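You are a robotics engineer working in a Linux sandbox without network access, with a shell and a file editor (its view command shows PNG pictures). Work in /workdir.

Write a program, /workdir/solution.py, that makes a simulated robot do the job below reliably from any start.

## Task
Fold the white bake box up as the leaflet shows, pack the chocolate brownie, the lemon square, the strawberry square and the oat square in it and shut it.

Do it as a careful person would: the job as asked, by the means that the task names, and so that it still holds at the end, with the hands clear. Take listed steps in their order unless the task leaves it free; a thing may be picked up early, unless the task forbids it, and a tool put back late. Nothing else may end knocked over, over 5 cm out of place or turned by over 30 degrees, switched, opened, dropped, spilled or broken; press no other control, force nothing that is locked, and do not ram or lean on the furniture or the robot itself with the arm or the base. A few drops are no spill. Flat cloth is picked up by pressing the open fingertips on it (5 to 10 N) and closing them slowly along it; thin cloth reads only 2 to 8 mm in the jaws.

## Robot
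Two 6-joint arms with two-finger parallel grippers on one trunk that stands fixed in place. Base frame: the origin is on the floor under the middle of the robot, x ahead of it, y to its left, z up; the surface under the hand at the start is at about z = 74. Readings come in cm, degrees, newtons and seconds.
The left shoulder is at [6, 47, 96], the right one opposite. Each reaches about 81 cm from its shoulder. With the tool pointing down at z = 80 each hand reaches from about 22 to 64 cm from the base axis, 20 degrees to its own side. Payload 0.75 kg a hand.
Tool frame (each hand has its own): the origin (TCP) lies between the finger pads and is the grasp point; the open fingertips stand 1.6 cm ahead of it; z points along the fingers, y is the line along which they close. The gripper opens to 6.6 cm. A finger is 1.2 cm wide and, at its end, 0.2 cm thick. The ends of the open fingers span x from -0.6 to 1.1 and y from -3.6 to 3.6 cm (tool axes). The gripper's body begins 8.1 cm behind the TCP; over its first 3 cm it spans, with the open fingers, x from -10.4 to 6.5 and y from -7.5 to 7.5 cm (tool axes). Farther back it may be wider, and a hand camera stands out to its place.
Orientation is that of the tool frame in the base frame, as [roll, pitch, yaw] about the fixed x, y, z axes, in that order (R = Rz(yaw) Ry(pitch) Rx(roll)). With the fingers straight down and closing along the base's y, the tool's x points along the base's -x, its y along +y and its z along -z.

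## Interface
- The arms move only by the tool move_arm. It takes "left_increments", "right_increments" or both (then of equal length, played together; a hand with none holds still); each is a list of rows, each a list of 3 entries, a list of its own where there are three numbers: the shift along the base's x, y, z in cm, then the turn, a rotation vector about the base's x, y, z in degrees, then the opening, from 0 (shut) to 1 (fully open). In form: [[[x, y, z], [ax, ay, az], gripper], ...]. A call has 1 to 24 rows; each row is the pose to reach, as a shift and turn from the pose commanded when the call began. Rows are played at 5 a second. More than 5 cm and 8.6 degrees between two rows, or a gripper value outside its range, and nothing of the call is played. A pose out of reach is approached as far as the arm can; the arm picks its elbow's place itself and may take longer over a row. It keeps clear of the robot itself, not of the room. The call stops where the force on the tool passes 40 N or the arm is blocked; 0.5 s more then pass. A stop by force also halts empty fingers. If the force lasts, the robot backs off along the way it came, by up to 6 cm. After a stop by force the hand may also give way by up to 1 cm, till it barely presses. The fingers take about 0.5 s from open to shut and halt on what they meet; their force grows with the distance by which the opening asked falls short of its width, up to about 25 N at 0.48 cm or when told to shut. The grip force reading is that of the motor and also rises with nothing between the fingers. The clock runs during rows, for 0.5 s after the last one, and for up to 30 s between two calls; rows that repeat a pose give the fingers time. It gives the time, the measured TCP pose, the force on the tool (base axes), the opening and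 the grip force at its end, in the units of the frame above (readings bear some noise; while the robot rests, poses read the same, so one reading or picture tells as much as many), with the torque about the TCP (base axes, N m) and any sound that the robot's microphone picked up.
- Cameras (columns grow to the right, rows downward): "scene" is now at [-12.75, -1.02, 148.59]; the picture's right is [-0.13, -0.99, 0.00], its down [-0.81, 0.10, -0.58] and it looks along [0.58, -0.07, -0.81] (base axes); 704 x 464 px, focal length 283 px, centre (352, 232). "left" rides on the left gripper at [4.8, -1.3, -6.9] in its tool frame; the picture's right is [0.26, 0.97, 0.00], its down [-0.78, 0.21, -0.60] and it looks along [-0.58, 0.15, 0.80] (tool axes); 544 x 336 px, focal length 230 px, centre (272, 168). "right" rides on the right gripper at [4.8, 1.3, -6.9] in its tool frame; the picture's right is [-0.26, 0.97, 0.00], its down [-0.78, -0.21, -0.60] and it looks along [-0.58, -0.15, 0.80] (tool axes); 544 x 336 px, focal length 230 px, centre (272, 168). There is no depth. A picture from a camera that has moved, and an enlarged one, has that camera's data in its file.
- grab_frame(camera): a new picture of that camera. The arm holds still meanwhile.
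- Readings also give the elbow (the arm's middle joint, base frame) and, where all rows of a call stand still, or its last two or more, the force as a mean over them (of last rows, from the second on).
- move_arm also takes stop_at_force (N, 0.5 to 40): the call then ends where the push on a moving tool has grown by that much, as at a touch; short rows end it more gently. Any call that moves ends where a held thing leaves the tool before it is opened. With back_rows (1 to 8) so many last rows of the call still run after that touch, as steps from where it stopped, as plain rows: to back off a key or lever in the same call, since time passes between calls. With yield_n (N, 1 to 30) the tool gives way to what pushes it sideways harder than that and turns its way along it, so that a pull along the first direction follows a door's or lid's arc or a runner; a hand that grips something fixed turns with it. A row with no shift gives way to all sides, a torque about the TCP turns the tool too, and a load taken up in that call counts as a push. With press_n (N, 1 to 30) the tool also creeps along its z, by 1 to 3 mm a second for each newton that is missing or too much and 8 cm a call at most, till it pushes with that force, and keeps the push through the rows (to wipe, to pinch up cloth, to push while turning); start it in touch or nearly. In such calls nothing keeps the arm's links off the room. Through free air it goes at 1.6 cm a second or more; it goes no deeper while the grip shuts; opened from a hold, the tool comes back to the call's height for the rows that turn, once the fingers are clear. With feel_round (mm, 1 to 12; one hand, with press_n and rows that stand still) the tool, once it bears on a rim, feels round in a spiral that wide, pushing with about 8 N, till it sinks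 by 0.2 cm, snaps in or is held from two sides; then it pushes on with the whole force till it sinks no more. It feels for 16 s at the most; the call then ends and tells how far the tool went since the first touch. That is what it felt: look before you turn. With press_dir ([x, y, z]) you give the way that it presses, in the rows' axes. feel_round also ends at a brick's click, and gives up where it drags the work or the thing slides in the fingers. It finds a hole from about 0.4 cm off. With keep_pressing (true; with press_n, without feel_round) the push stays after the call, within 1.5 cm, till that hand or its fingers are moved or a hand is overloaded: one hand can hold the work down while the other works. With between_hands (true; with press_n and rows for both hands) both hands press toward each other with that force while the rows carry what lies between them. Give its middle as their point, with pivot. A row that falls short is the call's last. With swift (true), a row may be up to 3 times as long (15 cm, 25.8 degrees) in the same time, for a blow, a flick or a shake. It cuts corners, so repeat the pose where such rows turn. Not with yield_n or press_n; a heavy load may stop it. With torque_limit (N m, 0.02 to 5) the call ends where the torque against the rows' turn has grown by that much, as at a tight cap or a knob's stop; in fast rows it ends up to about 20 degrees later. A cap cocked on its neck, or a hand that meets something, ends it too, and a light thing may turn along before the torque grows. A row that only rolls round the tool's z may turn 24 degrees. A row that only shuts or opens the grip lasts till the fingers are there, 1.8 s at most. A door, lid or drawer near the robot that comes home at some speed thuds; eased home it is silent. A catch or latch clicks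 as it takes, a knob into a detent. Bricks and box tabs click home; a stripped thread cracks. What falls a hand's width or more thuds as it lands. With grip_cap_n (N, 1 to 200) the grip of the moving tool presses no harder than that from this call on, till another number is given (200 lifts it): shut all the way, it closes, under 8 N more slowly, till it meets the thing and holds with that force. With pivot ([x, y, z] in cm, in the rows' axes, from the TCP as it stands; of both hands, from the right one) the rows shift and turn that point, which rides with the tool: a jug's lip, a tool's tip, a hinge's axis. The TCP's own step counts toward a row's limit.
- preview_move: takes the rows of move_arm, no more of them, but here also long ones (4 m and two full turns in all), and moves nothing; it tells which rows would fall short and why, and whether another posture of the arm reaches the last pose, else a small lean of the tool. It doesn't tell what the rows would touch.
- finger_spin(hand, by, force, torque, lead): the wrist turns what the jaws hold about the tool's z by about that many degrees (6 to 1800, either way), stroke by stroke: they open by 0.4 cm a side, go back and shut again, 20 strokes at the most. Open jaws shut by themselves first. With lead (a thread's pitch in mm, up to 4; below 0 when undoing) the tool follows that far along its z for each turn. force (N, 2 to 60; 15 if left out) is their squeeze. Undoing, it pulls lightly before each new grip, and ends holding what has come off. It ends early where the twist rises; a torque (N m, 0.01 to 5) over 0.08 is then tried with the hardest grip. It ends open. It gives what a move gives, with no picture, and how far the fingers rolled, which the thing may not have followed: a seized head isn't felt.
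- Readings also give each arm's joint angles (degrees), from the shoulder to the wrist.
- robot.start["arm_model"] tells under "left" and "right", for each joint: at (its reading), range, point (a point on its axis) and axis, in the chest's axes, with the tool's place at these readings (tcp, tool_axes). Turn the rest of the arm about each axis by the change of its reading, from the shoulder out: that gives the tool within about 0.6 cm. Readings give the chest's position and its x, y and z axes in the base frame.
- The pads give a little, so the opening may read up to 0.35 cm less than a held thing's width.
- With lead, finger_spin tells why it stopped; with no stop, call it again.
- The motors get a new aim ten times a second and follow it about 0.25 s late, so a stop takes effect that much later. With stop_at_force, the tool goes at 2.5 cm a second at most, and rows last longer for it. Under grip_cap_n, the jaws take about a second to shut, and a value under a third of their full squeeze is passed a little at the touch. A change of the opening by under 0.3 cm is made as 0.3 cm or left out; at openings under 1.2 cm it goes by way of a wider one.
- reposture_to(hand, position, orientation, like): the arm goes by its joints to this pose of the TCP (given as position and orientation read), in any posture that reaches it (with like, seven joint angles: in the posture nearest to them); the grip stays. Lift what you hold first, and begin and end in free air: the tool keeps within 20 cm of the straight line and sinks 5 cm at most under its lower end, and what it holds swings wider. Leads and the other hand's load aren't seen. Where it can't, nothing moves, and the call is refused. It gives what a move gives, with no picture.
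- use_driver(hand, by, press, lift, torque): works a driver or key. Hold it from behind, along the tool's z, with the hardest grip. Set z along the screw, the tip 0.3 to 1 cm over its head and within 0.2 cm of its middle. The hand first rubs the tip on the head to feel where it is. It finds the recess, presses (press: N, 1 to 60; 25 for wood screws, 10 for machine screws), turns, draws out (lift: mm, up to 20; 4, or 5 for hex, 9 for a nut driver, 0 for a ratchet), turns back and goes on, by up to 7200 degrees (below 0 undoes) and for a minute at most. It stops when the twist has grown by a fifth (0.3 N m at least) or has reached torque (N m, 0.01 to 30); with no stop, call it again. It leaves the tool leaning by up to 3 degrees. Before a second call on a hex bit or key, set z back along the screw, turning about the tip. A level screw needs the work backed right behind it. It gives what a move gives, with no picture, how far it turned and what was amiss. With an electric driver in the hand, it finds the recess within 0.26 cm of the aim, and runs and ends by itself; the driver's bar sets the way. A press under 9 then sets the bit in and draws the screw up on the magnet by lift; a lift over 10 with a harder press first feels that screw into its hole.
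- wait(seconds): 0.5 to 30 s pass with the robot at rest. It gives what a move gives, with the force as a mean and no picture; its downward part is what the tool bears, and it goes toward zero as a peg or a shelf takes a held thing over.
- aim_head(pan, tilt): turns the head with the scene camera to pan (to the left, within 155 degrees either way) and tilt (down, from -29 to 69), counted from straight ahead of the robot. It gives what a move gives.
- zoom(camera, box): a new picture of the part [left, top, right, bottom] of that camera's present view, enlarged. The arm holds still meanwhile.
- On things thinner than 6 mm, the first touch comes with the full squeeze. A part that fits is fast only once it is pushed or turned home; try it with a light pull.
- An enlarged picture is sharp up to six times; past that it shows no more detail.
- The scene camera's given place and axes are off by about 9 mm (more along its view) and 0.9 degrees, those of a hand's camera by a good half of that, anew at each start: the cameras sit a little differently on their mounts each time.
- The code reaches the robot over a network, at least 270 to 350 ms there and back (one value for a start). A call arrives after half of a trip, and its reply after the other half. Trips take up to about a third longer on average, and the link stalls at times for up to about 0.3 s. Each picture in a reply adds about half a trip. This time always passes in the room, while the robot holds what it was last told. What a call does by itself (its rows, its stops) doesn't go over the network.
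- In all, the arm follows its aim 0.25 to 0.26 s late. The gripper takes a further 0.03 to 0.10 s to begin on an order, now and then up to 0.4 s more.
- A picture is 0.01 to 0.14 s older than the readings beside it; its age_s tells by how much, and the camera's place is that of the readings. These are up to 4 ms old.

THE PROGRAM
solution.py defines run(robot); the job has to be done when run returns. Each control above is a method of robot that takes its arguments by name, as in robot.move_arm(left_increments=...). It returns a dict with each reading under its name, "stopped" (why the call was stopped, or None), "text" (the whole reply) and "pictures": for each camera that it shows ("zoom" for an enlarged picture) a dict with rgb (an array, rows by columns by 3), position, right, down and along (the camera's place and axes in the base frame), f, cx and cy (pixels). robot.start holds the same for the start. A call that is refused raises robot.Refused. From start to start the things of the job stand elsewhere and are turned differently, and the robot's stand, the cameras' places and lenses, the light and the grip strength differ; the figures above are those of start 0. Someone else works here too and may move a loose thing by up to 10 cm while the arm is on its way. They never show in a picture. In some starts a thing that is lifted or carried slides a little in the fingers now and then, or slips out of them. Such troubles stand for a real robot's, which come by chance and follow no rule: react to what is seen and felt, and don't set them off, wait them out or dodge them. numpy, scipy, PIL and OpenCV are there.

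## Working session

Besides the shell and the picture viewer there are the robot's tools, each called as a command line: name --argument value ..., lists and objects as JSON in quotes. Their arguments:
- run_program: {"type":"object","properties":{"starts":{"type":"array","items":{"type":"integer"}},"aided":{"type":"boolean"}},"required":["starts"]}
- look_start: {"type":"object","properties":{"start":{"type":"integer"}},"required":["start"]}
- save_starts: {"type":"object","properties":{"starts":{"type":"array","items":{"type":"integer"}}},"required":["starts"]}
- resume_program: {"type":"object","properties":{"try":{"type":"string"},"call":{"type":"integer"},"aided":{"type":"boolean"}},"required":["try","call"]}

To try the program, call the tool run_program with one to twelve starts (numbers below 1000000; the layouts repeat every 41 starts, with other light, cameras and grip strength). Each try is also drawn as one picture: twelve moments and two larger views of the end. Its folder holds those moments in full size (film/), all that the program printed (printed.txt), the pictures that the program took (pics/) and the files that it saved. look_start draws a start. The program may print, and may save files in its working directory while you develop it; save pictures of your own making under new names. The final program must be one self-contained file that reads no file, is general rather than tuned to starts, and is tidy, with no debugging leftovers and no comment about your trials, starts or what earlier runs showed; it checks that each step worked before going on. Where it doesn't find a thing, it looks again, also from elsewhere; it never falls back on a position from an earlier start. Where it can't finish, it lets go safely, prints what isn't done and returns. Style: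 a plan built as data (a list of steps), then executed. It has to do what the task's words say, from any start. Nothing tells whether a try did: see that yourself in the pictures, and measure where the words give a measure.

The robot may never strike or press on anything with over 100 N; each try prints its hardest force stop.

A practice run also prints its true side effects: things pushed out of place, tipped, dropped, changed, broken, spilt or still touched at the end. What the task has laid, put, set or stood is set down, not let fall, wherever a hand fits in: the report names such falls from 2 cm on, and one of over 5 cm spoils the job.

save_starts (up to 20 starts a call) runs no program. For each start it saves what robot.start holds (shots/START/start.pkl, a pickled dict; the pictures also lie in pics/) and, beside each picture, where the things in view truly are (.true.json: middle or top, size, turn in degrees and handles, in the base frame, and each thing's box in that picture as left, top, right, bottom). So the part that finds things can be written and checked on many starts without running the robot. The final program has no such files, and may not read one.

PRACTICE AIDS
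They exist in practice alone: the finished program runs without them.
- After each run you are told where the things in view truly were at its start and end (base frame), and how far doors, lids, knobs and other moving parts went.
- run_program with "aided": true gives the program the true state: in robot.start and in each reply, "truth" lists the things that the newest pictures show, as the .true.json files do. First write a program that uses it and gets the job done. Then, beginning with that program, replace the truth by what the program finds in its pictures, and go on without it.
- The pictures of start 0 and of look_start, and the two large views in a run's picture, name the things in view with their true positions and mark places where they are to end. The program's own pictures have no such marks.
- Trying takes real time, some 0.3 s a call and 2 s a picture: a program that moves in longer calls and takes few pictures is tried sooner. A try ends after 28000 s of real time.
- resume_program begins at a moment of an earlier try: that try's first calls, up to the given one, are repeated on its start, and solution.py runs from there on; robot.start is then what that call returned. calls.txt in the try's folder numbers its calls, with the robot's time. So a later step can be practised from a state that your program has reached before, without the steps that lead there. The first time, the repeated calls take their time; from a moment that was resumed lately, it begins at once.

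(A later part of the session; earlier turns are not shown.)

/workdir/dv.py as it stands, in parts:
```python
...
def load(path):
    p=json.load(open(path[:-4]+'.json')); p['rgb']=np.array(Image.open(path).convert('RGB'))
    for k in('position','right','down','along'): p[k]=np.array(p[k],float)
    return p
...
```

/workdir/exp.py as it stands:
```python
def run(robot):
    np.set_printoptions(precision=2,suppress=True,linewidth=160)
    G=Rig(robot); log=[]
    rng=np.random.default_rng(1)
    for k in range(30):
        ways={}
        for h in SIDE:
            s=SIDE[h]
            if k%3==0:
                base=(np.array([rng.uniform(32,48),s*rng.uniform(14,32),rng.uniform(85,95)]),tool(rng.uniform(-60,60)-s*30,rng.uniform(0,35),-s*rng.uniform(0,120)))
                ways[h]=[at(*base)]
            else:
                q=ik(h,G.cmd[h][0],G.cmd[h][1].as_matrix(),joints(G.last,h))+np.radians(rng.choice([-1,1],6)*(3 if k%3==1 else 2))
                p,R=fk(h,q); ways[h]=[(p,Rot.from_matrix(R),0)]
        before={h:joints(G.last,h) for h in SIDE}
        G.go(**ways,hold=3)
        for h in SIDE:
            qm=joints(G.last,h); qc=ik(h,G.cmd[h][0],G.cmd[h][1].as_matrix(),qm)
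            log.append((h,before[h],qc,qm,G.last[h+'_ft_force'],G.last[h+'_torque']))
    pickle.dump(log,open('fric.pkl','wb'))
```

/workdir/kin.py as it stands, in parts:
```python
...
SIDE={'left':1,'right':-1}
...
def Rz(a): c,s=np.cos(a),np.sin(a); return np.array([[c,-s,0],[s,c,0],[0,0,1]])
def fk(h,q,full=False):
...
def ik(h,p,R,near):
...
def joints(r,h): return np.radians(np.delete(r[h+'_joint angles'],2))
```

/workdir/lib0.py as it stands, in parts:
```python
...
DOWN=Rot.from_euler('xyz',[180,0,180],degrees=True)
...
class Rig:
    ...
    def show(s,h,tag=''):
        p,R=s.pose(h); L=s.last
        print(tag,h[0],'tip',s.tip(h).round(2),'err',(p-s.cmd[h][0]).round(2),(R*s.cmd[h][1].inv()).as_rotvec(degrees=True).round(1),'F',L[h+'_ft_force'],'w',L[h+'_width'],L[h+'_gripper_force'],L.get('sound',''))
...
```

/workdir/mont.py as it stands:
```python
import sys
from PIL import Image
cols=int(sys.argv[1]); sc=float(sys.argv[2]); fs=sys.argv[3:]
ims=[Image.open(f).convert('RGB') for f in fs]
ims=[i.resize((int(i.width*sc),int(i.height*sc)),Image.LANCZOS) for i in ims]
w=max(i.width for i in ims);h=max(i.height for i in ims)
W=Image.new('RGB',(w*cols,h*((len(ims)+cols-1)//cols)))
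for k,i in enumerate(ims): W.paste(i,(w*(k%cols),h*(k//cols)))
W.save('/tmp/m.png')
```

```bash
cd /workdir; python3 - <<'E'
import pickle,glob,numpy as np
np.set_printoptions(precision=2,suppress=True,linewidth=160)
for f in sorted(glob.glob('runs/*/fric.pkl')+glob.glob('runs/*/*/fric.pkl')):
    L=pickle.load(open(f,'rb')); print(f)
    for h in('left','right'):
        l=[x for x in L if x[0]==h]
        d=np.degrees([x[3]-x[1] for x in l]); e=np.degrees([x[2]-x[3] for x in l])
        for sg in(1,-1):
            print(h,sg,np.array([np.median(e[sg*d[:,j]>.3,j]) for j in range(6)]),np.array([np.std(e[sg*d[:,j]>.3,j]) for j in range(6)]))
l=[x for x in L if x[0]=='left']
for x in l: print(np.degrees(x[3]).round(0),np.degrees(x[3]-x[1]).round(1),np.degrees(x[2]-x[3]))
E
```

```text
runs/005_start1/fric.pkl
left 1 [ 0.49  0.71  0.32 -0.92 -1.16  0.83] [0.23 0.58 0.41 0.58 0.7  0.65]
left -1 [ 0.36 -0.58 -0.23 -0.99 -0.9   0.64] [0.25 0.57 0.45 0.42 0.52 0.73]
right 1 [ 0.57  1.01  0.07 -0.62 -0.72  0.98] [0.23 0.42 0.49 0.55 0.55 2.26]
right -1 [ 0.27 -0.79 -0.42 -1.64 -0.42  1.06] [0.31 0.71 0.42 2.32 0.74 2.11]
runs/005_start15/fric.pkl
left 1 [ 0.64  1.19  0.12 -1.02 -1.4   1.15] [0.28 0.64 0.55 0.68 0.92 0.78]
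left -1 [ 0.48 -0.08 -0.4  -1.27 -1.    1.04] [0.33 0.61 0.55 0.51 0.69 0.83]
right 1 [ 0.5   0.78  0.08 -0.44  0.    0.61] [0.32 0.37 0.34 1.19 0.42 1.94]
right -1 [ 0.05 -1.09 -0.7  -1.25  0.03  0.46] [0.23 0.46 0.28 1.59 0.57 1.29]
runs/005_start8/fric.pkl
left 1 [ 0.72  0.99  0.22 -0.99 -1.16  1.14] [0.25 0.56 0.56 0.61 0.75 0.58]
left -1 [ 0.42 -0.12 -0.24 -1.14 -0.91  1.05] [0.31 0.59 0.52 0.46 0.73 0.77]
right 1 [ 0.29  1.11 -0.25 -0.15  0.15  0.42] [0.23 0.31 0.29 0.83 0.35 1.27]
right -1 [-0.03 -1.14 -0.97 -0.95 -0.15  0.53] [0.24 0.45 0.27 1.13 0.32 0.92]
[ 22.   6. 119.   7.  45.  41.] [-30.6 -13.3  53.    7.2 -49.9 -11.6] [-0.17  0.9  -0.97  0.25  0.06 -0.14]
[ 24.   5. 117.  11.  42.  37.] [ 2.7 -1.9 -2.3  3.6 -3.3 -3.4] [ 0.13 -0.2  -1.67 -0.35  0.36  0.26]
[ 26.   3. 117.   9.  40.  39.] [ 1.8 -1.8  0.8 -1.9 -1.6  2. ] [ 0.33 -0.4  -0.47 -0.45 -0.04  0.26]
[ 22.  24.  84.   7.  74. -36.] [ -3.8  20.7 -33.5  -1.7  33.5 -75.3] [ 0.78  0.49 -0.24 -1.32 -1.16  0.64]
[ 20.  23.  86.  10.  77. -39.] [-2.6 -0.8  1.8  2.7  3.3 -3. ] [ 0.38 -1.71  0.96 -1.02 -1.46  0.64]
[ 18.  23.  88.   8.  75. -37.] [-2.   0.1  2.5 -1.7 -2.1  1.6] [ 0.38  0.19  0.46 -1.32 -1.36  1.04]
[ 28.  -0. 116.   8.  63.  29.] [  9.8 -23.2  27.5  -0.5 -11.8  66.1] [ 0.86  0.02 -0.08 -0.69 -0.91  1.09]
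[ 31.  -3. 118.   5.  66.  32.] [ 3.1 -3.   2.7 -3.   2.6  3.2] [ 0.76  0.02  0.22 -0.69 -0.51  0.89]
[ 30.  -5. 120.   6.  68.  34.] [-1.1 -2.   1.8  1.4  2.1  2.5] [-0.14  0.02  0.42 -0.09 -0.61  0.39]
[ 22.  26.  83.  25.  74. -73.] [  -8.1   31.   -37.3   19.3    6.1 -107.3] [ 0.43  0.05  0.34 -0.56 -2.05 -0.19]
[ 24.  29.  80.  23.  77. -70.] [ 2.7  2.9 -2.8 -2.6  2.8  2.3] [ 0.73  0.15  0.14 -0.96 -1.85  0.51]
[ 23.  30.  81.  21.  79. -72.] [-1.7  1.9  1.3 -2.2  2.  -1.8] [ 0.43  0.25  0.84 -0.76 -1.85  0.31]
[ 33.  -6. 131.  14.  34.  19.] [ 10.2 -35.9  50.   -6.4 -45.1  91.7] [ 0.64 -0.05  0.29 -1.13 -1.1   1.38]
[ 36.  -4. 130.  12.  30.  16.] [ 3.   1.4 -1.8 -2.6 -3.3 -3.4] [ 0.64  1.55 -0.91 -1.53 -0.8   1.78]
[ 34.  -2. 131.  10.  29.  14.] [-1.8  1.6  1.4 -1.4 -1.9 -2.5] [ 0.44  1.95 -0.31 -2.13 -0.9   2.28]
[ 23.   1. 113.   8.  52. -28.] [-10.6   3.9 -18.3  -1.7  23.3 -41.1] [ 0.65  0.87 -0.04 -1.59 -1.4   1.74]
[ 20.   4. 115.  11.  50. -25.] [-3.1  3.   2.2  2.7 -2.4  3. ] [ 0.75  0.87  0.76 -1.29 -2.    1.74]
[ 22.   6. 114.  13.  51. -26.] [ 1.9  2.1 -1.   1.7  1.1 -1.5] [ 0.85  0.77 -0.24 -0.99 -1.1   1.24]
[ 31.   4. 122.  -6.  38.  37.] [  8.5  -2.6   7.6 -18.8 -12.9  63. ] [ 0.34 -0.27 -0.45 -0.87 -0.13  1.11]
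[ 33.   1. 124.  -8.  40.  34.] [ 2.6 -3.3  2.8 -2.4  2.8 -3.3] [ 0.74  0.03 -0.25 -1.47  0.07  1.41]
[ 32.   1. 126.  -7.  43.  35.] [-1.5  0.2  1.8  1.2  2.4  1.8] [ 0.24  1.83 -0.05 -0.67 -0.33  1.61]
[ 21. -13. 130.  15.  44. -35.] [-10.9 -13.7   4.1  22.2   1.3 -70.6] [ 0.97 -0.39  0.81 -1.85 -1.85  2.  ]
[ 24. -12. 133.  12.  48. -38.] [ 2.9  1.1  2.8 -3.5  3.5 -2.5] [ 1.07  1.51  1.01 -1.35 -2.35  1.5 ]
[ 22. -10. 132.  10.  46. -37.] [-1.8  2.  -1.1 -1.4 -1.9  1.1] [ 0.87  1.51  0.11 -1.95 -2.45  2.4 ]
[ 27.   6. 122.  11.  42. -17.] [  4.9  15.9 -10.4   1.1  -4.   19.3] [ 0.71  1.11 -0.2  -1.44 -1.25  1.64]
[ 24.   9. 119.  14.  39. -14.] [-2.7  2.7 -2.4  2.9 -3.2  3.1] [ 0.41  1.41 -0.8  -1.34 -1.05  1.54]
[ 26.   9. 120.  17.  37. -13.] [ 1.6 -0.2  1.2  2.5 -1.8  1.6] [ 0.81 -0.39  0.   -1.84 -1.25  1.94]
[ 45.  10. 102.   6.  66.  21.] [ 19.    0.9 -18.4 -10.4  29.5  33.6] [ 0.4   1.1  -0.63 -0.64 -0.06  0.47]
[42.  8. 99.  4. 70. 18.] [-3.  -1.1 -3.1 -2.5  3.3 -3.4] [ 0.4  -0.8  -0.53 -1.14 -0.36  0.87]
[40.  8. 97.  5. 68. 19.] [-1.9  0.  -1.8  1.6 -1.7  1.7] [ 0.3   1.2  -0.73 -0.74 -0.66  1.17]
```

```bash
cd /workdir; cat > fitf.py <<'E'
import pickle,glob,sys,numpy as np
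from kin import *
from scipy.optimize import least_squares
np.set_printoptions(precision=2,suppress=True,linewidth=160)
for f in sorted(glob.glob(sys.argv[1]+'/fric.pkl')):
    L=pickle.load(open(f,'rb')); print(f)
    for h in('left','right'):
        l=[x for i,x in enumerate([x for x in L if x[0]==h]) if i%3]
        def res(z):
            out=[]
            for _,qb,qc,qm,F,T in l:
                p,R=fk(h,qc); q=ik(h,p+z[:3],R@Rot.from_rotvec(np.radians(z[3:6])).as_matrix(),qm)
                d=np.degrees(qm-qb)
                out.append((np.degrees(q-qm)-z[6:12]*np.sign(d)-z[12:18]*[0,1,1,0,1,0])*(abs(d)>.4))
            return np.r_[np.ravel(out),z[12:]*.01]
        s=least_squares(res,np.zeros(18),loss='soft_l1',f_scale=.2)
        print(h,'off',s.x[:6],'band',s.x[6:12],'bias',s.x[12:],'rms',res(s.x)[:-6].reshape(-1,6).std(0))
E
python3 fitf.py 'runs/005*'
```

```text
runs/005_start1/fric.pkl
left off [-0.05 -0.02  0.96  0.94 -0.63  0.05] band [0.12 0.88 0.39 0.15 0.22 0.16] bias [-0.   -1.25 -0.34  0.    0.16  0.  ] rms [0.12 0.16 0.16 0.18 0.19 0.26]
right off [ 0.17  0.1   1.   -0.96 -0.79 -0.02] band [0.09 0.91 0.28 0.18 0.17 0.09] bias [-0.   -0.9  -0.79  0.    0.15  0.  ] rms [0.12 0.14 0.15 0.31 0.23 0.34]
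runs/005_start15/fric.pkl
left off [-0.1   0.07  0.98  1.18 -0.76 -0.01] band [0.16 0.87 0.45 0.13 0.28 0.16] bias [ 0.   -1.02 -0.17  0.   -0.12  0.  ] rms [0.13 0.23 0.2  0.16 0.22 0.23]
right off [-0.12 -0.04  0.88 -0.65 -0.99 -0.04] band [0.11 0.96 0.43 0.21 0.16 0.11] bias [ 0.   -1.59 -0.08  0.    0.05  0.  ] rms [0.13 0.16 0.17 0.39 0.21 0.37]
runs/005_start8/fric.pkl
left off [-0.2   0.13  1.19  1.07 -0.63  0.18] band [0.15 0.88 0.43 0.18 0.13 0.1 ] bias [ 0.   -1.4  -0.29  0.    0.45  0.  ] rms [0.15 0.17 0.2  0.17 0.2  0.25]
right off [ 0.06  0.07  0.59 -0.45 -0.86 -0.12] band [0.12 1.04 0.4  0.17 0.19 0.12] bias [ 0.   -0.81 -0.59  0.   -0.05  0.  ] rms [0.14 0.17 0.21 0.18 0.21 0.21]
```

```bash
cd /workdir; python3 - <<'E'
s=open('exp.py').read()
s=s.replace("    rng=np","""    for h in SIDE:
        P=[33,20*SIDE[h],100]
        G.last=robot.reposture_to(hand=h,position=P,orientation=[180,0,180]); G.cmd[h]=[np.array(P,float),DOWN,1.0]; print(G.last['time'],G.last['stopped']); G.show(h)
    rng=np""")
open('exp.py','w').write(s)
E
cat lib0.py kin.py exp.py > solution.py
```

```text
(no output)
```

run_program --starts '[15]'

```text
start 15: the program ran to its end; ended at 71 s after 32 calls; force stops 0; side effects: none; picture: runs/006_start15/film.png
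truly, at the start (base frame, cm): white bake box middle [41.9, 8.1, 74.1], turned -8.0 degrees; chocolate brownie middle [56.8, -18.1, 76.2], turned 96.0 degrees; white bake box inside top [41.9, 8.3, 74.3], turned -8.0 degrees; lemon square middle [48.7, -19.3, 76.2], turned 89.0 degrees; strawberry square middle [40.5, -18.9, 76.2], turned 95.0 degrees; oat square middle [32.3, -20.2, 76.2], turned 91.0 degrees; slate board middle [44.6, -19.1, 74.6], turned 93.0 degrees; white bake box left side middle [31.4, 9.5, 74.1], turned to 0.0 degrees (shut 90.0, open 0.0); white bake box inner wall middle [39.6, -8.4, 74.1], turned to 0.0 degrees (shut 90.0, open 0.0); white bake box left back ear middle [32.9, 20.5, 74.1], turned to 0.0 degrees (shut 90.0, open 0.0); white bake box left front ear middle [29.8, -1.6, 74.1], turned to -0.0 degrees (shut 90.0, open 0.0); white bake box back wall middle [43.4, 19.1, 74.1], turned to -0.0 degrees (shut 90.0, open 0.0); white bake box front wall middle [40.4, -2.9, 74.1], turned to -0.0 degrees (shut 90.0, open 0.0); white bake box wall top middle [40.0, -5.7, 74.1], turned to -0.0 degrees (shut 90.0, open 0.0); white bake box right side middle [52.4, 6.7, 74.1], turned to 0.0 degrees (shut 90.0, open 0.0); white bake box right front ear middle [50.9, -4.5, 74.1], turned to -0.0 degrees (shut 90.0, open 0.0)
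truly, at the end (base frame, cm): white bake box middle [41.9, 8.1, 74.1], turned -8.0 degrees; chocolate brownie middle [56.8, -18.1, 76.2], turned 96.0 degrees; white bake box inside top [41.9, 8.3, 74.3], turned -8.0 degrees; lemon square middle [48.7, -19.3, 76.2], turned 89.0 degrees; strawberry square middle [40.5, -18.9, 76.2], turned 95.0 degrees; oat square middle [32.3, -20.2, 76.2], turned 91.0 degrees; slate board middle [44.6, -19.1, 74.6], turned 93.0 degrees; white bake box inner wall middle [39.6, -8.4, 74.1], turned to 0.0 degrees (shut 90.0, open 0.0); white bake box wall top middle [40.0, -5.7, 74.1], turned to -0.0 degrees (shut 90.0, open 0.0); white bake box left back ear middle [32.9, 20.5, 74.1], turned to 0.0 degrees (shut 90.0, open 0.0); white bake box back wall middle [43.4, 19.1, 74.1], turned to -0.0 degrees (shut 90.0, open 0.0); white bake box front wall middle [40.4, -2.9, 74.1], turned to -0.0 degrees (shut 90.0, open 0.0); white bake box left front ear middle [29.8, -1.6, 74.1], turned to -0.0 degrees (shut 90.0, open 0.0); white bake box left side middle [31.4, 9.5, 74.1], turned to 0.0 degrees (shut 90.0, open 0.0); white bake box left lid wing middle [35.3, 31.2, 74.1], turned to 0.0 degrees (shut 90.0, open 0.0); white bake box lid middle [44.8, 29.6, 74.1], turned to 0.0 degrees (shut 90.0, open 0.0)
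truly, parts that move: white bake box left side turns from 90 (shut) to 0 (open) degrees: 0 at the start, 0 to 0 on the way, 0 at the end; white bake box inner wall turns from 90 (shut) to 0 (open) degrees: 0 at the start, 0 to 0 on the way, 0 at the end; white bake box left back ear turns from 90 (shut) to 0 (open) degrees: 0 at the start, 0 to 0 on the way, 0 at the end; white bake box left front ear turns from 90 (shut) to 0 (open) degrees: -0 at the start, -0 to -0 on the way, -0 at the end; white bake box back wall turns from 90 (shut) to 0 (open) degrees: -0 at the start, -0 to -0 on the way, -0 at the end; white bake box front wall turns from 90 (shut) to 0 (open) degrees: -0 at the start, -0 to -0 on the way, -0 at the end; white bake box wall top turns from 90 (shut) to 0 (open) degrees: -0 at the start, -0 to -0 on the way, -0 at the end; white bake box right side turns from 90 (shut) to 0 (open) degrees: 0 at the start, 0 to 0 on the way, 0 at the end
1.5 None
 l tip [32.75 19.83 97.17] err [ 0.04 -0.21 -1.24] [1.6 1.5 0.1] F [4.1, -3.1, 0.7] w 6.6 0.1 
2.7 None
 r tip [ 32.75 -20.29  98.23] err [ 0.01 -0.28 -0.17] [-0.3  0.3  0.1] F [-0.9, -1.4, 0.8] w 6.6 0.1
```

```bash
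cd /workdir; python3 fitf.py 'runs/006*'; sed -i 's/z\[12:\]\*.01/z[12:]*.01,z[:6]*W/; s/\[:-6\].reshape/[:-12].reshape/; s/^for f in/W=float(sys.argv[2])\nfor f in/' fitf.py;  python3 fitf.py 'runs/006*' 100; cat runs/006*/printed.txt
```

```text
runs/006_start15/fric.pkl
left off [-0.03  0.06  0.08 -0.    0.09  0.03] band [0.16 0.89 0.48 0.14 0.26 0.13] bias [-0.   -1.11 -0.37  0.    0.18  0.  ] rms [0.08 0.16 0.15 0.15 0.18 0.2 ]
right off [-0.27 -0.12  0.23  0.01 -0.06 -0.13] band [ 0.1   0.95  0.42  0.3   0.23 -0.01] bias [-0.   -1.76  0.17  0.    0.    0.  ] rms [0.14 0.2  0.17 0.25 0.14 0.39]
runs/006_start15/fric.pkl
left off [0. 0. 0. 0. 0. 0.] band [0.17 0.9  0.49 0.15 0.28 0.15] bias [-0.   -0.98 -0.36  0.   -0.04  0.  ] rms [0.09 0.16 0.15 0.18 0.19 0.2 ]
right off [-0.  0.  0.  0.  0. -0.] band [0.09 0.97 0.43 0.3  0.24 0.05] bias [-0.   -1.03 -0.36  0.   -0.14  0.  ] rms [0.17 0.2  0.18 0.26 0.18 0.43]
1.5 None
 l tip [32.75 19.83 97.17] err [ 0.04 -0.21 -1.24] [1.6 1.5 0.1] F [4.1, -3.1, 0.7] w 6.6 0.1 
2.7 None
 r tip [ 32.75 -20.29  98.23] err [ 0.01 -0.28 -0.17] [-0.3  0.3  0.1] F [-0.9, -1.4, 0.8] w 6.6 0.1 
```

```bash
cd /workdir; cat > fitf2.py <<'E'
import pickle,glob,sys,numpy as np
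from kin import *
np.set_printoptions(precision=2,suppress=True,linewidth=160)
def grav(h,q):
    p,R,ax,pts=fk(h,q,True); S,E,W=pts[1],pts[2],pts[3]
    ms=[(.79,S+.7*(E-S),2),(.32,E+.35*(W-E),3),(.41,E+.83*(W-E),4),(.115,W+.23*(p-W),5),(.6,W+.65*(p-W),6)]
    return np.array([sum(ax[j]@np.cross((c-pts[j])/100,[0,0,-9.81*m]) for m,c,n in ms if j<n) for j in range(6)])
for f in sorted(glob.glob(sys.argv[1]+'/fric.pkl')):
    L=pickle.load(open(f,'rb')); print(f)
    for h in('left','right'):
        l=[x for i,x in enumerate([x for x in L if x[0]==h]) if i%3]
        e=np.degrees([x[2]-x[3] for x in l]); d=np.degrees([x[3]-x[1] for x in l]); g=np.array([grav(h,x[3]) for x in l])
        tau=[]
        for _,qb,qc,qm,F,T in l:
            p,R,ax,pts=fk(h,qm,True); tau.append(np.cross(ax,(p-pts)/100)@F+ax@T)
        tau=np.array(tau)
        for j in range(6):
            k=abs(d[:,j])>.3; s=np.sign(d[k,j])
            A=np.c_[s,s*abs(g[k,j]),g[k,j],np.ones(k.sum())]; c=np.linalg.lstsq(A,e[k,j],rcond=None)[0]
            A2=np.c_[np.radians(e[:,j]),g[:,j],np.ones(len(e))]; c2=np.linalg.lstsq(A2,tau[:,j],rcond=None)[0]
            print(h,j,'e~[s,s|g|,g,1]',c,'rms %.2f'%(A@c-e[k,j]).std(),'| tau~[e,g,1]',c2,'rms %.2f'%(A2@c2-tau[:,j]).std(),'g',g[:,j].min().round(1),g[:,j].max().round(1))
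        if h=='left':
            for i in range(len(e)): print(g[i,1:3],d[i,1:3],e[i,1:3],tau[i,1:3])
E
python3 fitf2.py 'runs/006*'
```

```text
runs/006_start15/fric.pkl
left 0 e~[s,s|g|,g,1] [0.17 0.   0.   0.05] rms 0.09 | tau~[e,g,1] [-17.93   0.     0.03] rms 0.19 g 0.0 0.0
left 1 e~[s,s|g|,g,1] [ 0.32  0.12 -0.15 -0.28] rms 0.08 | tau~[e,g,1] [-12.66   0.01  -0.18] rms 0.46 g 3.1 7.0
left 2 e~[s,s|g|,g,1] [ 0.84 -0.12 -0.01 -0.31] rms 0.15 | tau~[e,g,1] [-129.54   -1.34    3.5 ] rms 0.49 g 2.8 3.4
left 3 e~[s,s|g|,g,1] [ 0.22 -0.74 -0.87 -0.06] rms 0.15 | tau~[e,g,1] [5.28 0.33 0.03] rms 0.08 g -0.3 0.1
left 4 e~[s,s|g|,g,1] [ 0.17  0.44 -0.69  0.03] rms 0.17 | tau~[e,g,1] [-11.32   1.    -0.15] rms 0.66 g -0.2 0.3
left 5 e~[s,s|g|,g,1] [ 0.15  0.   -0.    0.1 ] rms 0.20 | tau~[e,g,1] [-0.75  0.    0.  ] rms 0.02 g -0.0 0.0
[4.95 3.14] [-1.  -2.3] [-1.9  -0.47] [1.14 0.95]
[4.8 3.2] [-2.1  1.4] [-1.8   0.13] [-0.15 -1.65]
[6.57 3.16] [-0.6  1.8] [-2.51  0.26] [ 0.42 -1.27]
[6.52 3.11] [0. 2.] [-0.51  0.26] [-0.62 -0.79]
[4.04 3.04] [-3.   2.9] [-1.78  0.12] [-0.08 -1.35]
[3.8  3.01] [-2.1  2. ] [-1.68  0.12] [-0.07 -1.53]
[7.05 3.18] [ 2.8 -2.6] [-0.25 -0.86] [0.37 1.25]
[7.05 3.03] [1.9 1.3] [-0.15 -0.16] [-0.51 -0.2 ]
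[3.98 3.07] [ 1.4 -2.3] [-0.05 -0.61] [0.27 1.59]
[4.05 2.93] [2.  1.4] [-0.05 -0.01] [-0.33  0.03]
[4.81 3.11] [3.1 2.2] [-0.03 -0.04] [-0.93 -0.92]
[4.95 3.05] [ 2. -1.] [-0.03 -1.04] [0.64 1.73]
[4.38 2.96] [-3.   3.1] [-1.87  0.15] [ 0.24 -0.93]
[4.27 2.82] [0.3 1.8] [-0.17  0.35] [-0.53 -0.46]
[3.14 3.02] [1.8 2.7] [-0.19  0.21] [-0.46 -0.37]
[3.31 3.  ] [ 1.8 -0.9] [ 0.01 -0.89] [0.41 1.34]
[5.04 2.85] [ 2.9 -2.8] [ 0.01 -0.9 ] [0.09 1.59]
[5.   2.82] [-0.1  1. ] [-1.89  0.1 ] [ 0.13 -1.26]
[5.41 3.28] [-1.1 -3. ] [-2.   -0.93] [0.73 0.44]
[5.51 3.37] [ 0.1 -2.1] [-0.1  -0.83] [0.12 1.31]
right 0 e~[s,s|g|,g,1] [ 0.06  0.    0.   -0.09] rms 0.16 | tau~[e,g,1] [-1.56  0.   -0.03] rms 0.23 g 0.0 0.0
right 1 e~[s,s|g|,g,1] [-0.19  0.22 -0.2  -0.02] rms 0.13 | tau~[e,g,1] [-24.18  -0.2    0.83] rms 0.49 g 4.5 7.1
right 2 e~[s,s|g|,g,1] [ 0.67 -0.08 -0.12  0.02] rms 0.18 | tau~[e,g,1] [-116.91   -0.52    0.91] rms 0.54 g 2.6 3.5
right 3 e~[s,s|g|,g,1] [0.31 0.35 0.01 0.09] rms 0.25 | tau~[e,g,1] [-1.27  0.68  0.05] rms 0.08 g -0.3 0.1
right 4 e~[s,s|g|,g,1] [ 0.14  0.41 -0.82  0.01] rms 0.15 | tau~[e,g,1] [45.34  0.9  -0.15] rms 0.49 g -0.1 0.4
right 5 e~[s,s|g|,g,1] [-0.01  0.   -0.   -0.05] rms 0.43 | tau~[e,g,1] [0.49 0.   0.01] rms 0.03 g -0.0 0.0
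```

```bash
cd /workdir
cat > lib1.py <<'E'
import json, pickle
np.set_printoptions(precision=2,suppress=True,linewidth=170)
DOWN=np.diag([-1.,1,-1])
KP=np.array([43,265,227,10.4,37,10.4])
def rz(a): return Rz(np.radians(a))
def rv(v): return Rot.from_rotvec(v).as_matrix()
def logR(R): return Rot.from_matrix(R).as_rotvec()
def tool(yaw=0,lean=0,toward=0):
    a=np.radians(toward)
    return rv(np.array([np.sin(a),-np.cos(a),0])*np.radians(lean))@rz(yaw)@DOWN
def grav(h,q):
    p,R,ax,pts=fk(h,q,True); S,E,W=pts[1],pts[2],pts[3]
    ms=[(.79,S+.7*(E-S),2),(.32,E+.35*(W-E),3),(.41,E+.83*(W-E),4),(.115,W+.23*(p-W),5),(.6,W+.65*(p-W),6)]
    return np.array([sum(ax[j]@np.cross((c-pts[j])/100,[0,0,-9.81*m]) for m,c,n in ms if j<n) for j in range(6)])
class Way:
    def __init__(s,tip,R,g=0,F=(0,0,0),side=0):
        s.R=R; s.g=g; s.F=np.array(F,float); s.side=side; s.tip=np.array(tip,float)
        s.p=s.tip-R@np.array([.25,side*g*3.3,1.6])
class Arm:
    def __init__(s,h,r):
        s.h=h; s.dir=np.zeros(6); s.trim=np.zeros((3,6)); s.read(r); s.want=Way(s.tip(),s.R,1.)
    def read(s,r):
        s.r=r; s.p=np.array(r[s.h+'_position']); s.R=Rot.from_euler('xyz',r[s.h+'_orientation'],degrees=True).as_matrix()
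        s.q=ik(s.h,s.p,s.R,joints(r,s.h)); s.w=r[s.h+'_width']
    def tip(s,side=0): return s.p+s.R@np.array([.25,side*s.w/2,1.6])
    def lead(s,q,d,F,tip):
        g=grav(s.h,q); p,R,ax,pts=fk(s.h,q,True)
        e=np.array([.14,.3+.13*abs(g[1]),.47,.2,.22,.13])*d-np.array([0,.2,.12,.8,.75,0])*g
        return np.radians(e)+s.trim[d.astype(int)+1,np.arange(6)]+(np.cross(ax,(tip-pts)/100)@F)/KP
class Rig:
    def __init__(s,robot,home=True):
        s.r=robot; s.last=robot.start; s.arm={h:Arm(h,s.last) for h in SIDE}
        for h in SIDE:
            a=s.arm[h]
            if home:
                P=np.array([33,25*SIDE[h],100.]); s.last=robot.reposture_to(hand=h,position=list(P),orientation=[180,0,180])
                a.cp,a.cR=P,DOWN; a.read(s.last); a.want=Way(a.tip(),a.R,1.); a.qw=a.q
    def go(s,step=2.5,turn=6,hold=1,learn=False,**kw):
        ways={h:kw.pop(h) for h in SIDE if h in kw}
        rows={h:[] for h in ways}; q0={h:s.arm[h].q for h in ways}
        for k in range(len(next(iter(ways.values())))):
            n=1
            for h in ways:
                w,w0=ways[h][k],s.arm[h].want
                n=max(n,np.linalg.norm(w.p-w0.p)/step,np.degrees(np.linalg.norm(logR(w.R@w0.R.T)))/turn,abs(w.g-w0.g)*3.3/step)
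            n=int(np.ceil(n-1e-6))
            for h in ways:
                a=s.arm[h]; w,w0=ways[h][k],a.want; t0=w0.p+w0.R@np.array([.25,w.side*w0.g*3.3,1.6]); r=logR(w.R@w0.R.T)
                for i in range(1,n+1):
                    u=i/n; m=Way(t0+(w.tip-t0)*u,rv(r*u)@w0.R,w0.g+(w.g-w0.g)*u,w0.F+(w.F-w0.F)*u,w.side)
                    q=ik(h,m.p,m.R,a.qw); d=q-a.qw
                    a.dir=np.where(abs(d)>2e-4,np.sign(d),a.dir); a.qw=q
                    rows[h].append((*fk(h,q+a.lead(q,a.dir,m.F,m.tip)),m.g))
                a.want=w
        # keep rows within limits
        out={h:[] for h in ways}; prev={h:(s.arm[h].cp,s.arm[h].cR) for h in ways}
        for k in range(len(rows[h])):
            n=int(np.ceil(max(max(np.linalg.norm(rows[h][k][0]-prev[h][0])/4.9,np.degrees(np.linalg.norm(logR(rows[h][k][1]@prev[h][1].T)))/8.4,.01) for h in ways)))
            for h in ways:
                p,R,g=rows[h][k]; p0,R0=prev[h]
                out[h]+=[(p0+(p-p0)*i/n,rv(logR(R@R0.T)*i/n)@R0,g) for i in range(1,n+1)]; prev[h]=(p,R)
        for h in ways: out[h]+=[out[h][-1]]*hold
        for k in range(0,len(out[h]),24):
            args={}
            for h in ways:
                a=s.arm[h]; part=out[h][k:k+24]
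                args[h+'_increments']=[[list(p-a.cp),list(np.degrees(logR(R@a.cR.T))),float(np.clip(g,0,1))] for p,R,g in part]
                a.cp,a.cR=part[-1][:2]
            s.last=s.r.move_arm(**args,**kw)
            for a in s.arm.values(): a.read(s.last)
            ex=[l for l in s.last['text'].split('\n') if not any(l.startswith(x) for x in('time','left_','right_','chest','head','left joints','right joints'))]
            if ex: print('  !!',ex)
            if s.last['stopped']:
                for h in ways: a=s.arm[h]; a.cp,a.cR=a.p,a.R; a.want=Way(a.tip(),a.R,a.want.g); a.qw=a.q
                break
        if learn and not s.last['stopped']:
            for h in ways:
                a=s.arm[h]; j=np.arange(6); ok=abs(a.q-q0[h])>np.radians(.3)
                a.trim[a.dir.astype(int)+1,j]+=np.where(ok,.6*np.clip(a.qw-a.q,-.01,.01),0)
        return s.last
    def show(s,h,tag='',frame=None):
        a=s.arm[h]; L=s.last; t=a.tip(a.want.side); e=a.p-a.want.p; F=np.array(L[h+'_ft_force'])
        if frame is not None: t=(t-frame[0])@frame[1]; e=e@frame[1]; F=F@frame[1]
        print(tag,h[0],'tip',t,'err',e,np.degrees(logR(a.R@a.want.R.T)).round(1),'F',F.round(0),'w',L[h+'_width'],end=' '); s.angles()
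    def truth(s,r=None):
        return {t['name'].replace('white bake box','').strip() or 'box':t for t in (r or s.last).get('truth',[])}
    def angles(s,tag='',r=None):
        T=s.truth(r); b=T.get('box'); ab=lambda k:''.join(w[0] for w in k.split()) if k!='lid' else k
        print(tag,b and (b['centre'],b['yaw'],b['tilt']),' '.join('%s=%.0f'%(ab(k),t['now']) for k,t in T.items() if 'now' in t and abs(t['now'])>0.5))
    def frame(s,r=None):
        T=s.truth(r); b=T['box']; c=np.array(b['centre']); c[2]=74
        return c,rz(b['yaw'])
    def zoom(s,X,half=50):
        p=s.scene; d=np.array(X)-p['position']
        u,v=p['cx']+p['f']*d@p['right']/(d@p['along']), p['cy']+p['f']*d@p['down']/(d@p['along'])
        return s.r.zoom(camera='scene',box=[u-half*1.5,v-half,u+half*1.5,v+half])
    def look(s,pan,tilt):
        s.r.aim_head(pan=pan,tilt=tilt); r=s.r.grab_frame(camera='scene'); s.scene=r['pictures']['scene']; return r
E
cat > exp.py <<'E'
def run(robot):
    G=Rig(robot); r=G.look(5,50)
    fr=c,RB=G.frame(r); Y=G.truth(r)['box']['yaw']
    B=lambda x,y,z: c+RB@[x,y,z]
    RL=tool(Y-90,35,Y-90)
    RR=tool(Y+90,20,Y)
    side=1 if (RR[:,1]@RB[:,0])<0 else -1
    G.go(left=[Way(B(3,10,8),RL)],right=[Way(B(-14.5,-4,8),RR,1,side=side)],learn=True); G.show('left','',fr); G.show('right','',fr)
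    G.go(left=[Way(B(3,10,2),RL)],right=[Way(B(-14.5,-4,2),RR,1,side=side)],learn=True); G.show('left','',fr); G.show('right','',fr)
    G.go(left=[Way(B(3,10,.3),RL,F=(0,0,-10))],right=[Way(B(-14.5,-4,0),RR,1,F=(0,0,-3),side=side)],step=.5); G.show('left','',fr); G.show('right','',fr)
    G.zoom(c); robot.grab_frame(camera='right'); robot.grab_frame(camera='scene')
    for x in (-13.5,-13,-12.5):
        G.go(right=[Way(B(x,-4,0),RR,1,F=(0,0,-2),side=side)],step=.3); G.show('right',x,fr)
    for x,z in [(-12.5,.5),(-12.4,1),(-12.2,1.5),(-11.8,2),(-11,2.5),(-10,2.5),(-9,2.5),(-8.3,2.5),(-9,2.5),(-10,2.5),(-11,2.5),(-12,2.5),(-8.3,2.5),(-7.5,2.5),(-6.5,2.5),(-7.5,2.5),(-8.5,2.5),(-10,2.5),(-12,2.5),(-6.5,2.5),(-5.5,2.5),(-5,2),(-6.5,2.5),(-8.5,2.5),(-10,2.5),(-12,2.5)]:
        G.go(right=[Way(B(x,-4,z),RR,1,side=side)],step=.4); G.show('right',(x,z),fr)
    G.zoom(c)
    for t in (2,10,30): G.last=robot.wait(seconds=t); G.angles(t)
E
cat kin.py lib1.py exp.py > solution.py; cat > last.sh <<'E'
#!/bin/bash
d=$(ls -d /workdir/runs/* | tail -1); echo $d; cat $d/printed.txt
E
chmod +x last.sh
```

```text
(no output)
```

run_program --starts '[15]' --aided true

```text
start 15: the program ran to its end; ended at 112 s after 43 calls; force stops 0; side effects: bake box back is still touched; picture: runs/007_start15/film.png
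truly, at the start (base frame, cm): white bake box middle [41.9, 8.1, 74.1], turned -8.0 degrees; chocolate brownie middle [56.8, -18.1, 76.2], turned 96.0 degrees; white bake box inside top [41.9, 8.3, 74.3], turned -8.0 degrees; lemon square middle [48.7, -19.3, 76.2], turned 89.0 degrees; strawberry square middle [40.5, -18.9, 76.2], turned 95.0 degrees; oat square middle [32.3, -20.2, 76.2], turned 91.0 degrees; slate board middle [44.6, -19.1, 74.6], turned 93.0 degrees; white bake box left side middle [31.4, 9.5, 74.1], turned to 0.0 degrees (shut 90.0, open 0.0); white bake box inner wall middle [39.6, -8.4, 74.1], turned to 0.0 degrees (shut 90.0, open 0.0); white bake box left back ear middle [32.9, 20.5, 74.1], turned to 0.0 degrees (shut 90.0, open 0.0); white bake box left front ear middle [29.8, -1.6, 74.1], turned to -0.0 degrees (shut 90.0, open 0.0); white bake box back wall middle [43.4, 19.1, 74.1], turned to -0.0 degrees (shut 90.0, open 0.0); white bake box front wall middle [40.4, -2.9, 74.1], turned to -0.0 degrees (shut 90.0, open 0.0); white bake box wall top middle [40.0, -5.7, 74.1], turned to -0.0 degrees (shut 90.0, open 0.0); white bake box right side middle [52.4, 6.7, 74.1], turned to 0.0 degrees (shut 90.0, open 0.0); white bake box right front ear middle [50.9, -4.5, 74.1], turned to -0.0 degrees (shut 90.0, open 0.0)
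truly, at the end (base frame, cm): white bake box middle [42.3, 7.9, 74.2], turned -7.0 degrees; chocolate brownie middle [56.8, -18.1, 76.2], turned 96.0 degrees; white bake box inside top [42.3, 8.1, 74.3], turned -7.0 degrees; lemon square middle [48.7, -19.3, 76.2], turned 89.0 degrees; strawberry square middle [40.5, -18.9, 76.2], turned 95.0 degrees; oat square middle [32.3, -20.2, 76.2], turned 91.0 degrees; white bake box back wall middle [43.8, 19.0, 74.1], turned to -0.0 degrees (shut 90.0, open 0.0); white bake box left side middle [31.8, 9.3, 74.2], turned to 0.4 degrees (shut 90.0, open 0.0); white bake box right back ear middle [54.3, 17.6, 74.2], turned to 0.7 degrees (shut 90.0, open 0.0); white bake box left front ear middle [30.3, -1.8, 74.2], turned to -0.0 degrees (shut 90.0, open 0.0); white bake box lid middle [45.1, 29.5, 74.2], turned to 0.1 degrees (shut 90.0, open 0.0); white bake box right lid wing middle [54.7, 28.6, 74.2], turned to 0.0 degrees (shut 90.0, open 0.0); white bake box left back ear middle [33.2, 20.3, 74.2], turned to 0.7 degrees (shut 90.0, open 0.0); white bake box right side middle [52.8, 6.6, 74.2], turned to 0.0 degrees (shut 90.0, open 0.0); white bake box front wall middle [40.9, -3.1, 74.2], turned to -0.0 degrees (shut 90.0, open 0.0); white bake box wall top middle [40.5, -5.9, 74.2], turned to 0.0 degrees (shut 90.0, open 0.0)
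truly, parts that move: white bake box left side turns from 90 (shut) to 0 (open) degrees: 0 at the start, 0 to 0.4 on the way, 0.4 at the end; white bake box inner wall turns from 90 (shut) to 0 (open) degrees: 0 at the start, 0 to 0 on the way, 0 at the end; white bake box left back ear turns from 90 (shut) to 0 (open) degrees: 0 at the start, 0 to 0.7 on the way, 0.7 at the end; white bake box left front ear turns from 90 (shut) to 0 (open) degrees: -0 at the start, -0 to -0 on the way, -0 at the end; white bake box back wall turns from 90 (shut) to 0 (open) degrees: -0 at the start, -0 to -0 on the way, -0 at the end; white bake box front wall turns from 90 (shut) to 0 (open) degrees: -0 at the start, -0 to -0 on the way, -0 at the end; white bake box wall top turns from 90 (shut) to 0 (open) degrees: -0 at the start, -0 to -0 on the way, 0 at the end; white bake box right side turns from 90 (shut) to 0 (open) degrees: 0 at the start, 0 to 0 on the way, 0 at the end
 [0.  0.1 0.1] F [ 2. 11. -2.] w 6.6  ([42.2, 8.0, 74.2], -8.0, 0) rbe=1 lbe=1
(-11, 2.5) r tip [-11.03  -3.89   2.81] err [-0.03  0.12  0.31] [-0.1  0.   0.2] F [ 2. 10. -2.] w 6.6  ([42.2, 8.0, 74.2], -8.0, 0) rbe=1 lbe=1
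(-12, 2.5) r tip [-12.01  -3.91   2.73] err [-0.01  0.1   0.23] [-0.1  0.   0.2] F [ 3.  9. -3.] w 6.6  ([42.2, 8.0, 74.2], -8.0, 0) rbe=1 lbe=1
(-8.3, 2.5) r tip [-8.22 -4.04  2.49] err [ 0.08 -0.06 -0.01] [-0.  -0.  -0.3] F [-2. -9.  2.] w 6.6  ([42.2, 8.0, 74.2], -8.0, 0) rbe=1 lbe=1
(-7.5, 2.5) r tip [-7.44 -4.01  2.52] err [ 0.06 -0.03  0.02] [ 0.1 -0.  -0.2] F [ -2. -10.   0.] w 6.6  ([42.2, 8.0, 74.2], -8.0, 0) rbe=1 lbe=1
(-6.5, 2.5) r tip [-6.56 -4.06  2.4 ] err [-0.05 -0.07 -0.1 ] [ 0.   0.1 -0.3] F [-4. -9.  2.] w 6.6  ([42.2, 8.0, 74.2], -8.0, 0) rbe=1 lbe=1
(-7.5, 2.5) r tip [-7.51 -3.8   2.8 ] err [-0.02  0.19  0.31] [ 0.3 -0.1  0.1] F [ 3. 11. -2.] w 6.6  ([42.2, 8.0, 74.2], -8.0, 0) rbe=1 lbe=1
(-8.5, 2.5) r tip [-8.5  -3.79  2.75] err [-0.01  0.2   0.26] [ 0.3 -0.1  0.1] F [ 3. 11. -2.] w 6.6  ([42.2, 8.0, 74.2], -8.0, 0) rbe=1 lbe=1
(-10, 2.5) r tip [-9.96 -3.86  2.76] err [0.03 0.13 0.27] [ 0.2 -0.2  0.1] F [ 3.  9. -2.] w 6.6  ([42.2, 8.0, 74.2], -8.0, 0) rbe=1 lbe=1
(-12, 2.5) r tip [-12.03  -3.81   2.86] err [-0.04  0.18  0.37] [ 0.4 -0.3 -0. ] F [ 2. 10. -2.] w 6.6  ([42.2, 8.0, 74.2], -8.0, 0) rbe=1 lbe=1
(-6.5, 2.5) r tip [-6.56 -4.11  2.43] err [-0.07 -0.1  -0.06] [-0.1 -0.2  0.1] F [ -3. -10.  -0.] w 6.6  ([42.2, 8.0, 74.2], -8.0, 0) rbe=1 lbe=1
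(-5.5, 2.5) r tip [-5.51 -4.05  2.51] err [-0.02 -0.05  0.02] [-0.  -0.2  0.1] F [ -3. -10.   0.] w 6.6  ([42.2, 8.0, 74.2], -8.0, 0) rbe=1 lbe=1
(-5, 2) r tip [-4.97 -3.8   1.98] err [ 0.03  0.21 -0.02] [ 0.1 -0.   0.2] F [ -3. -10.   1.] w 6.6  ([42.2, 8.0, 74.2], -7.0, 0) rbe=1 lbe=1
(-6.5, 2.5) r tip [-6.53 -3.91  2.74] err [-0.03  0.08  0.24] [ 0.3 -0.   0.1] F [ 3. 10. -1.] w 6.6  ([42.2, 8.0, 74.2], -7.0, 0) rbe=1 lbe=1
(-8.5, 2.5) r tip [-8.42 -3.9   2.67] err [0.07 0.09 0.18] [ 0.3 -0.2  0.1] F [ 4. 10. -2.] w 6.6  ([42.2, 8.0, 74.2], -7.0, 0) rbe=1 lbe=1
(-10, 2.5) r tip [-9.94 -3.85  2.69] err [0.05 0.14 0.21] [ 0.3 -0.3  0.1] F [ 3. 11. -2.] w 6.6  ([42.3, 8.0, 74.2], -7.0, 0) rbe=1 lbe=1
(-12, 2.5) r tip [-11.94  -3.88   2.74] err [0.04 0.11 0.26] [ 0.2 -0.4  0.1] F [ 2.  9. -2.] w 6.6  ([42.3, 8.0, 74.2], -7.0, 0) rbe=1 lbe=1
2 ([42.3, 8.0, 74.2], -7.0, 0) rbe=1 lbe=1
10 ([42.3, 8.0, 74.2], -7.0, 0) rbe=1 lbe=1
30 ([42.3, 7.9, 74.2], -7.0, 0) rbe=1 lbe=1
```

```bash
cd /workdir; ./last.sh | head -24
```

```text
/workdir/runs/007_start15
 l tip [2.96 9.98 8.03] err [-0.03 -0.02  0.03] [-0.1  0.3  0. ] F [-5.  1.  1.] w 0.0  ([41.9, 8.1, 74.1], -8.0, 0) 
 r tip [-14.54  -4.21   7.82] err [-0.04 -0.2  -0.17] [-0.2 -0.1  0.2] F [-2. -8. -0.] w 6.6  ([41.9, 8.1, 74.1], -8.0, 0) 
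 l tip [ 2.94 10.04  1.99] err [-0.06  0.04 -0.01] [0.  0.2 0.1] F [-4.  1.  2.] w 0.0  ([41.9, 8.1, 74.1], -8.0, 0) 
 r tip [-14.59  -4.12   1.68] err [-0.09 -0.1  -0.31] [-0.2 -0.1  0.1] F [0. 1. 1.] w 6.6  ([41.9, 8.1, 74.1], -8.0, 0) 
 l tip [ 2.78 10.49  0.62] err [-0.22  0.44  0.35] [ 1.6 -1.1 -2.4] F [-10.   4.  24.] w 0.0  ([41.9, 8.1, 74.1], -8.0, 0) 
 r tip [-14.76  -4.14   0.14] err [-0.25 -0.1   0.13] [-0.5  0.4  0.2] F [ -2. -12.   8.] w 6.6  ([41.9, 8.1, 74.1], -8.0, 0) 
-13.5 r tip [-14.29  -3.85   0.15] err [-0.75  0.18  0.11] [0.  0.9 0.4] F [-5. -9.  6.] w 6.6  ([41.9, 8.1, 74.1], -8.0, 0) 
-13 r tip [-13.98  -3.83   0.17] err [-0.94  0.2   0.13] [0.  1.  0.5] F [ -6. -11.   7.] w 6.6  ([41.9, 8.1, 74.1], -8.0, 0) 
-12.5 r tip [-13.45  -3.73   0.15] err [-0.91  0.3   0.11] [0.1 1.  0.6] F [-5. -9.  6.] w 6.6  ([42.0, 8.1, 74.1], -8.0, 0) 
(-12.5, 0.5) r tip [-12.62  -4.     0.69] err [-0.11 -0.01  0.18] [-0.2  0.3 -0.4] F [ 0.  5. -3.] w 6.6  ([42.1, 8.0, 74.2], -8.0, 0) rbe=1 lbe=1
(-12.4, 1) r tip [-12.48  -3.79   1.31] err [-0.08  0.19  0.31] [ 0.1  0.1 -0.3] F [-1. -1. -2.] w 6.6  ([42.1, 8.0, 74.2], -8.0, 0) rbe=1 lbe=1
(-12.2, 1.5) r tip [-12.17  -3.75   1.91] err [0.03 0.23 0.41] [ 0.2 -0.  -0.3] F [ 1.  2. -2.] w 6.6  ([42.1, 8.0, 74.2], -8.0, 0) rbe=1 lbe=1
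(-11.8, 2) r tip [-11.74  -3.76   2.42] err [0.06 0.23 0.43] [ 0.1 -0.1 -0.3] F [ 1.  1. -2.] w 6.6  ([42.1, 8.0, 74.2], -8.0, 0) rbe=1 lbe=1
(-11, 2.5) r tip [-11.1   -3.78   2.62] err [-0.1   0.2   0.13] [ 0.3 -0.1 -0.3] F [0. 1. 1.] w 6.6  ([42.1, 8.0, 74.2], -8.0, 0) rbe=1 lbe=1
(-10, 2.5) r tip [-10.06  -3.9    2.49] err [-0.06  0.1  -0.  ] [-0.1 -0.1 -0.2] F [-3. -9.  1.] w 6.6  ([42.1, 8.0, 74.2], -8.0, 0) rbe=1 lbe=1
(-9, 2.5) r tip [-8.99 -3.92  2.42] err [ 0.    0.08 -0.07] [-0.2 -0.1 -0.2] F [-1. -9.  1.] w 6.6  ([42.1, 8.0, 74.2], -8.0, 0) rbe=1 lbe=1
(-8.3, 2.5) r tip [-8.3  -3.98  2.46] err [-0.    0.02 -0.03] [-0.2 -0.1 -0.2] F [-3. -9.  1.] w 6.6  ([42.1, 8.0, 74.2], -8.0, 0) rbe=1 lbe=1
(-9, 2.5) r tip [-8.89 -3.82  2.72] err [0.1  0.19 0.23] [-0.  -0.1  0.3] F [ 4. 10. -3.] w 6.6  ([42.1, 8.0, 74.2], -8.0, 0) rbe=1 lbe=1
(-10, 2.5) r tip [-10.    -3.92   2.82] err [0.   0.09 0.32] [0.  0.1 0.1] F [ 2. 11. -2.] w 6.6  ([42.2, 8.0, 74.2], -8.0, 0) rbe=1 lbe=1
(-11, 2.5) r tip [-11.03  -3.89   2.81] err [-0.03  0.12  0.31] [-0.1  0.   0.2] F [ 2. 10. -2.] w 6.6  ([42.2, 8.0, 74.2], -8.0, 0) rbe=1 lbe=1
(-12, 2.5) r tip [-12.01  -3.91   2.73] err [-0.01  0.1   0.23] [-0.1  0.   0.2] F [ 3.  9. -3.] w 6.6  ([42.2, 8.0, 74.2], -8.0, 0) rbe=1 lbe=1
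(-8.3, 2.5) r tip [-8.22 -4.04  2.49] err [ 0.08 -0.06 -0.01] [-0.  -0.  -0.3] F [-2. -9.  2.] w 6.6  ([42.2, 8.0, 74.2], -8.0, 0) rbe=1 lbe=1
(-7.5, 2.5) r tip [-7.44 -4.01  2.52] err [ 0.06 -0.03  0.02] [ 0.1 -0.  -0.2] F [ -2. -10.   0.] w 6.6  ([42.2, 8.0, 74.2], -8.0, 0) rbe=1 lbe=1
```

```bash
cd /workdir; P=runs/007_start15/pics; ls $P/*.png | xargs -n1 basename | tr '\n' ' '; python3 mont.py 2 1 $(ls $P/*zoom.png | head -1) $(ls $P/*right.png | tail -1)
```

```text
000_left.png 000_right.png 000_scene.png 004_scene.png 009_zoom.png 010_right.png 011_scene.png 049_zoom.png 
```

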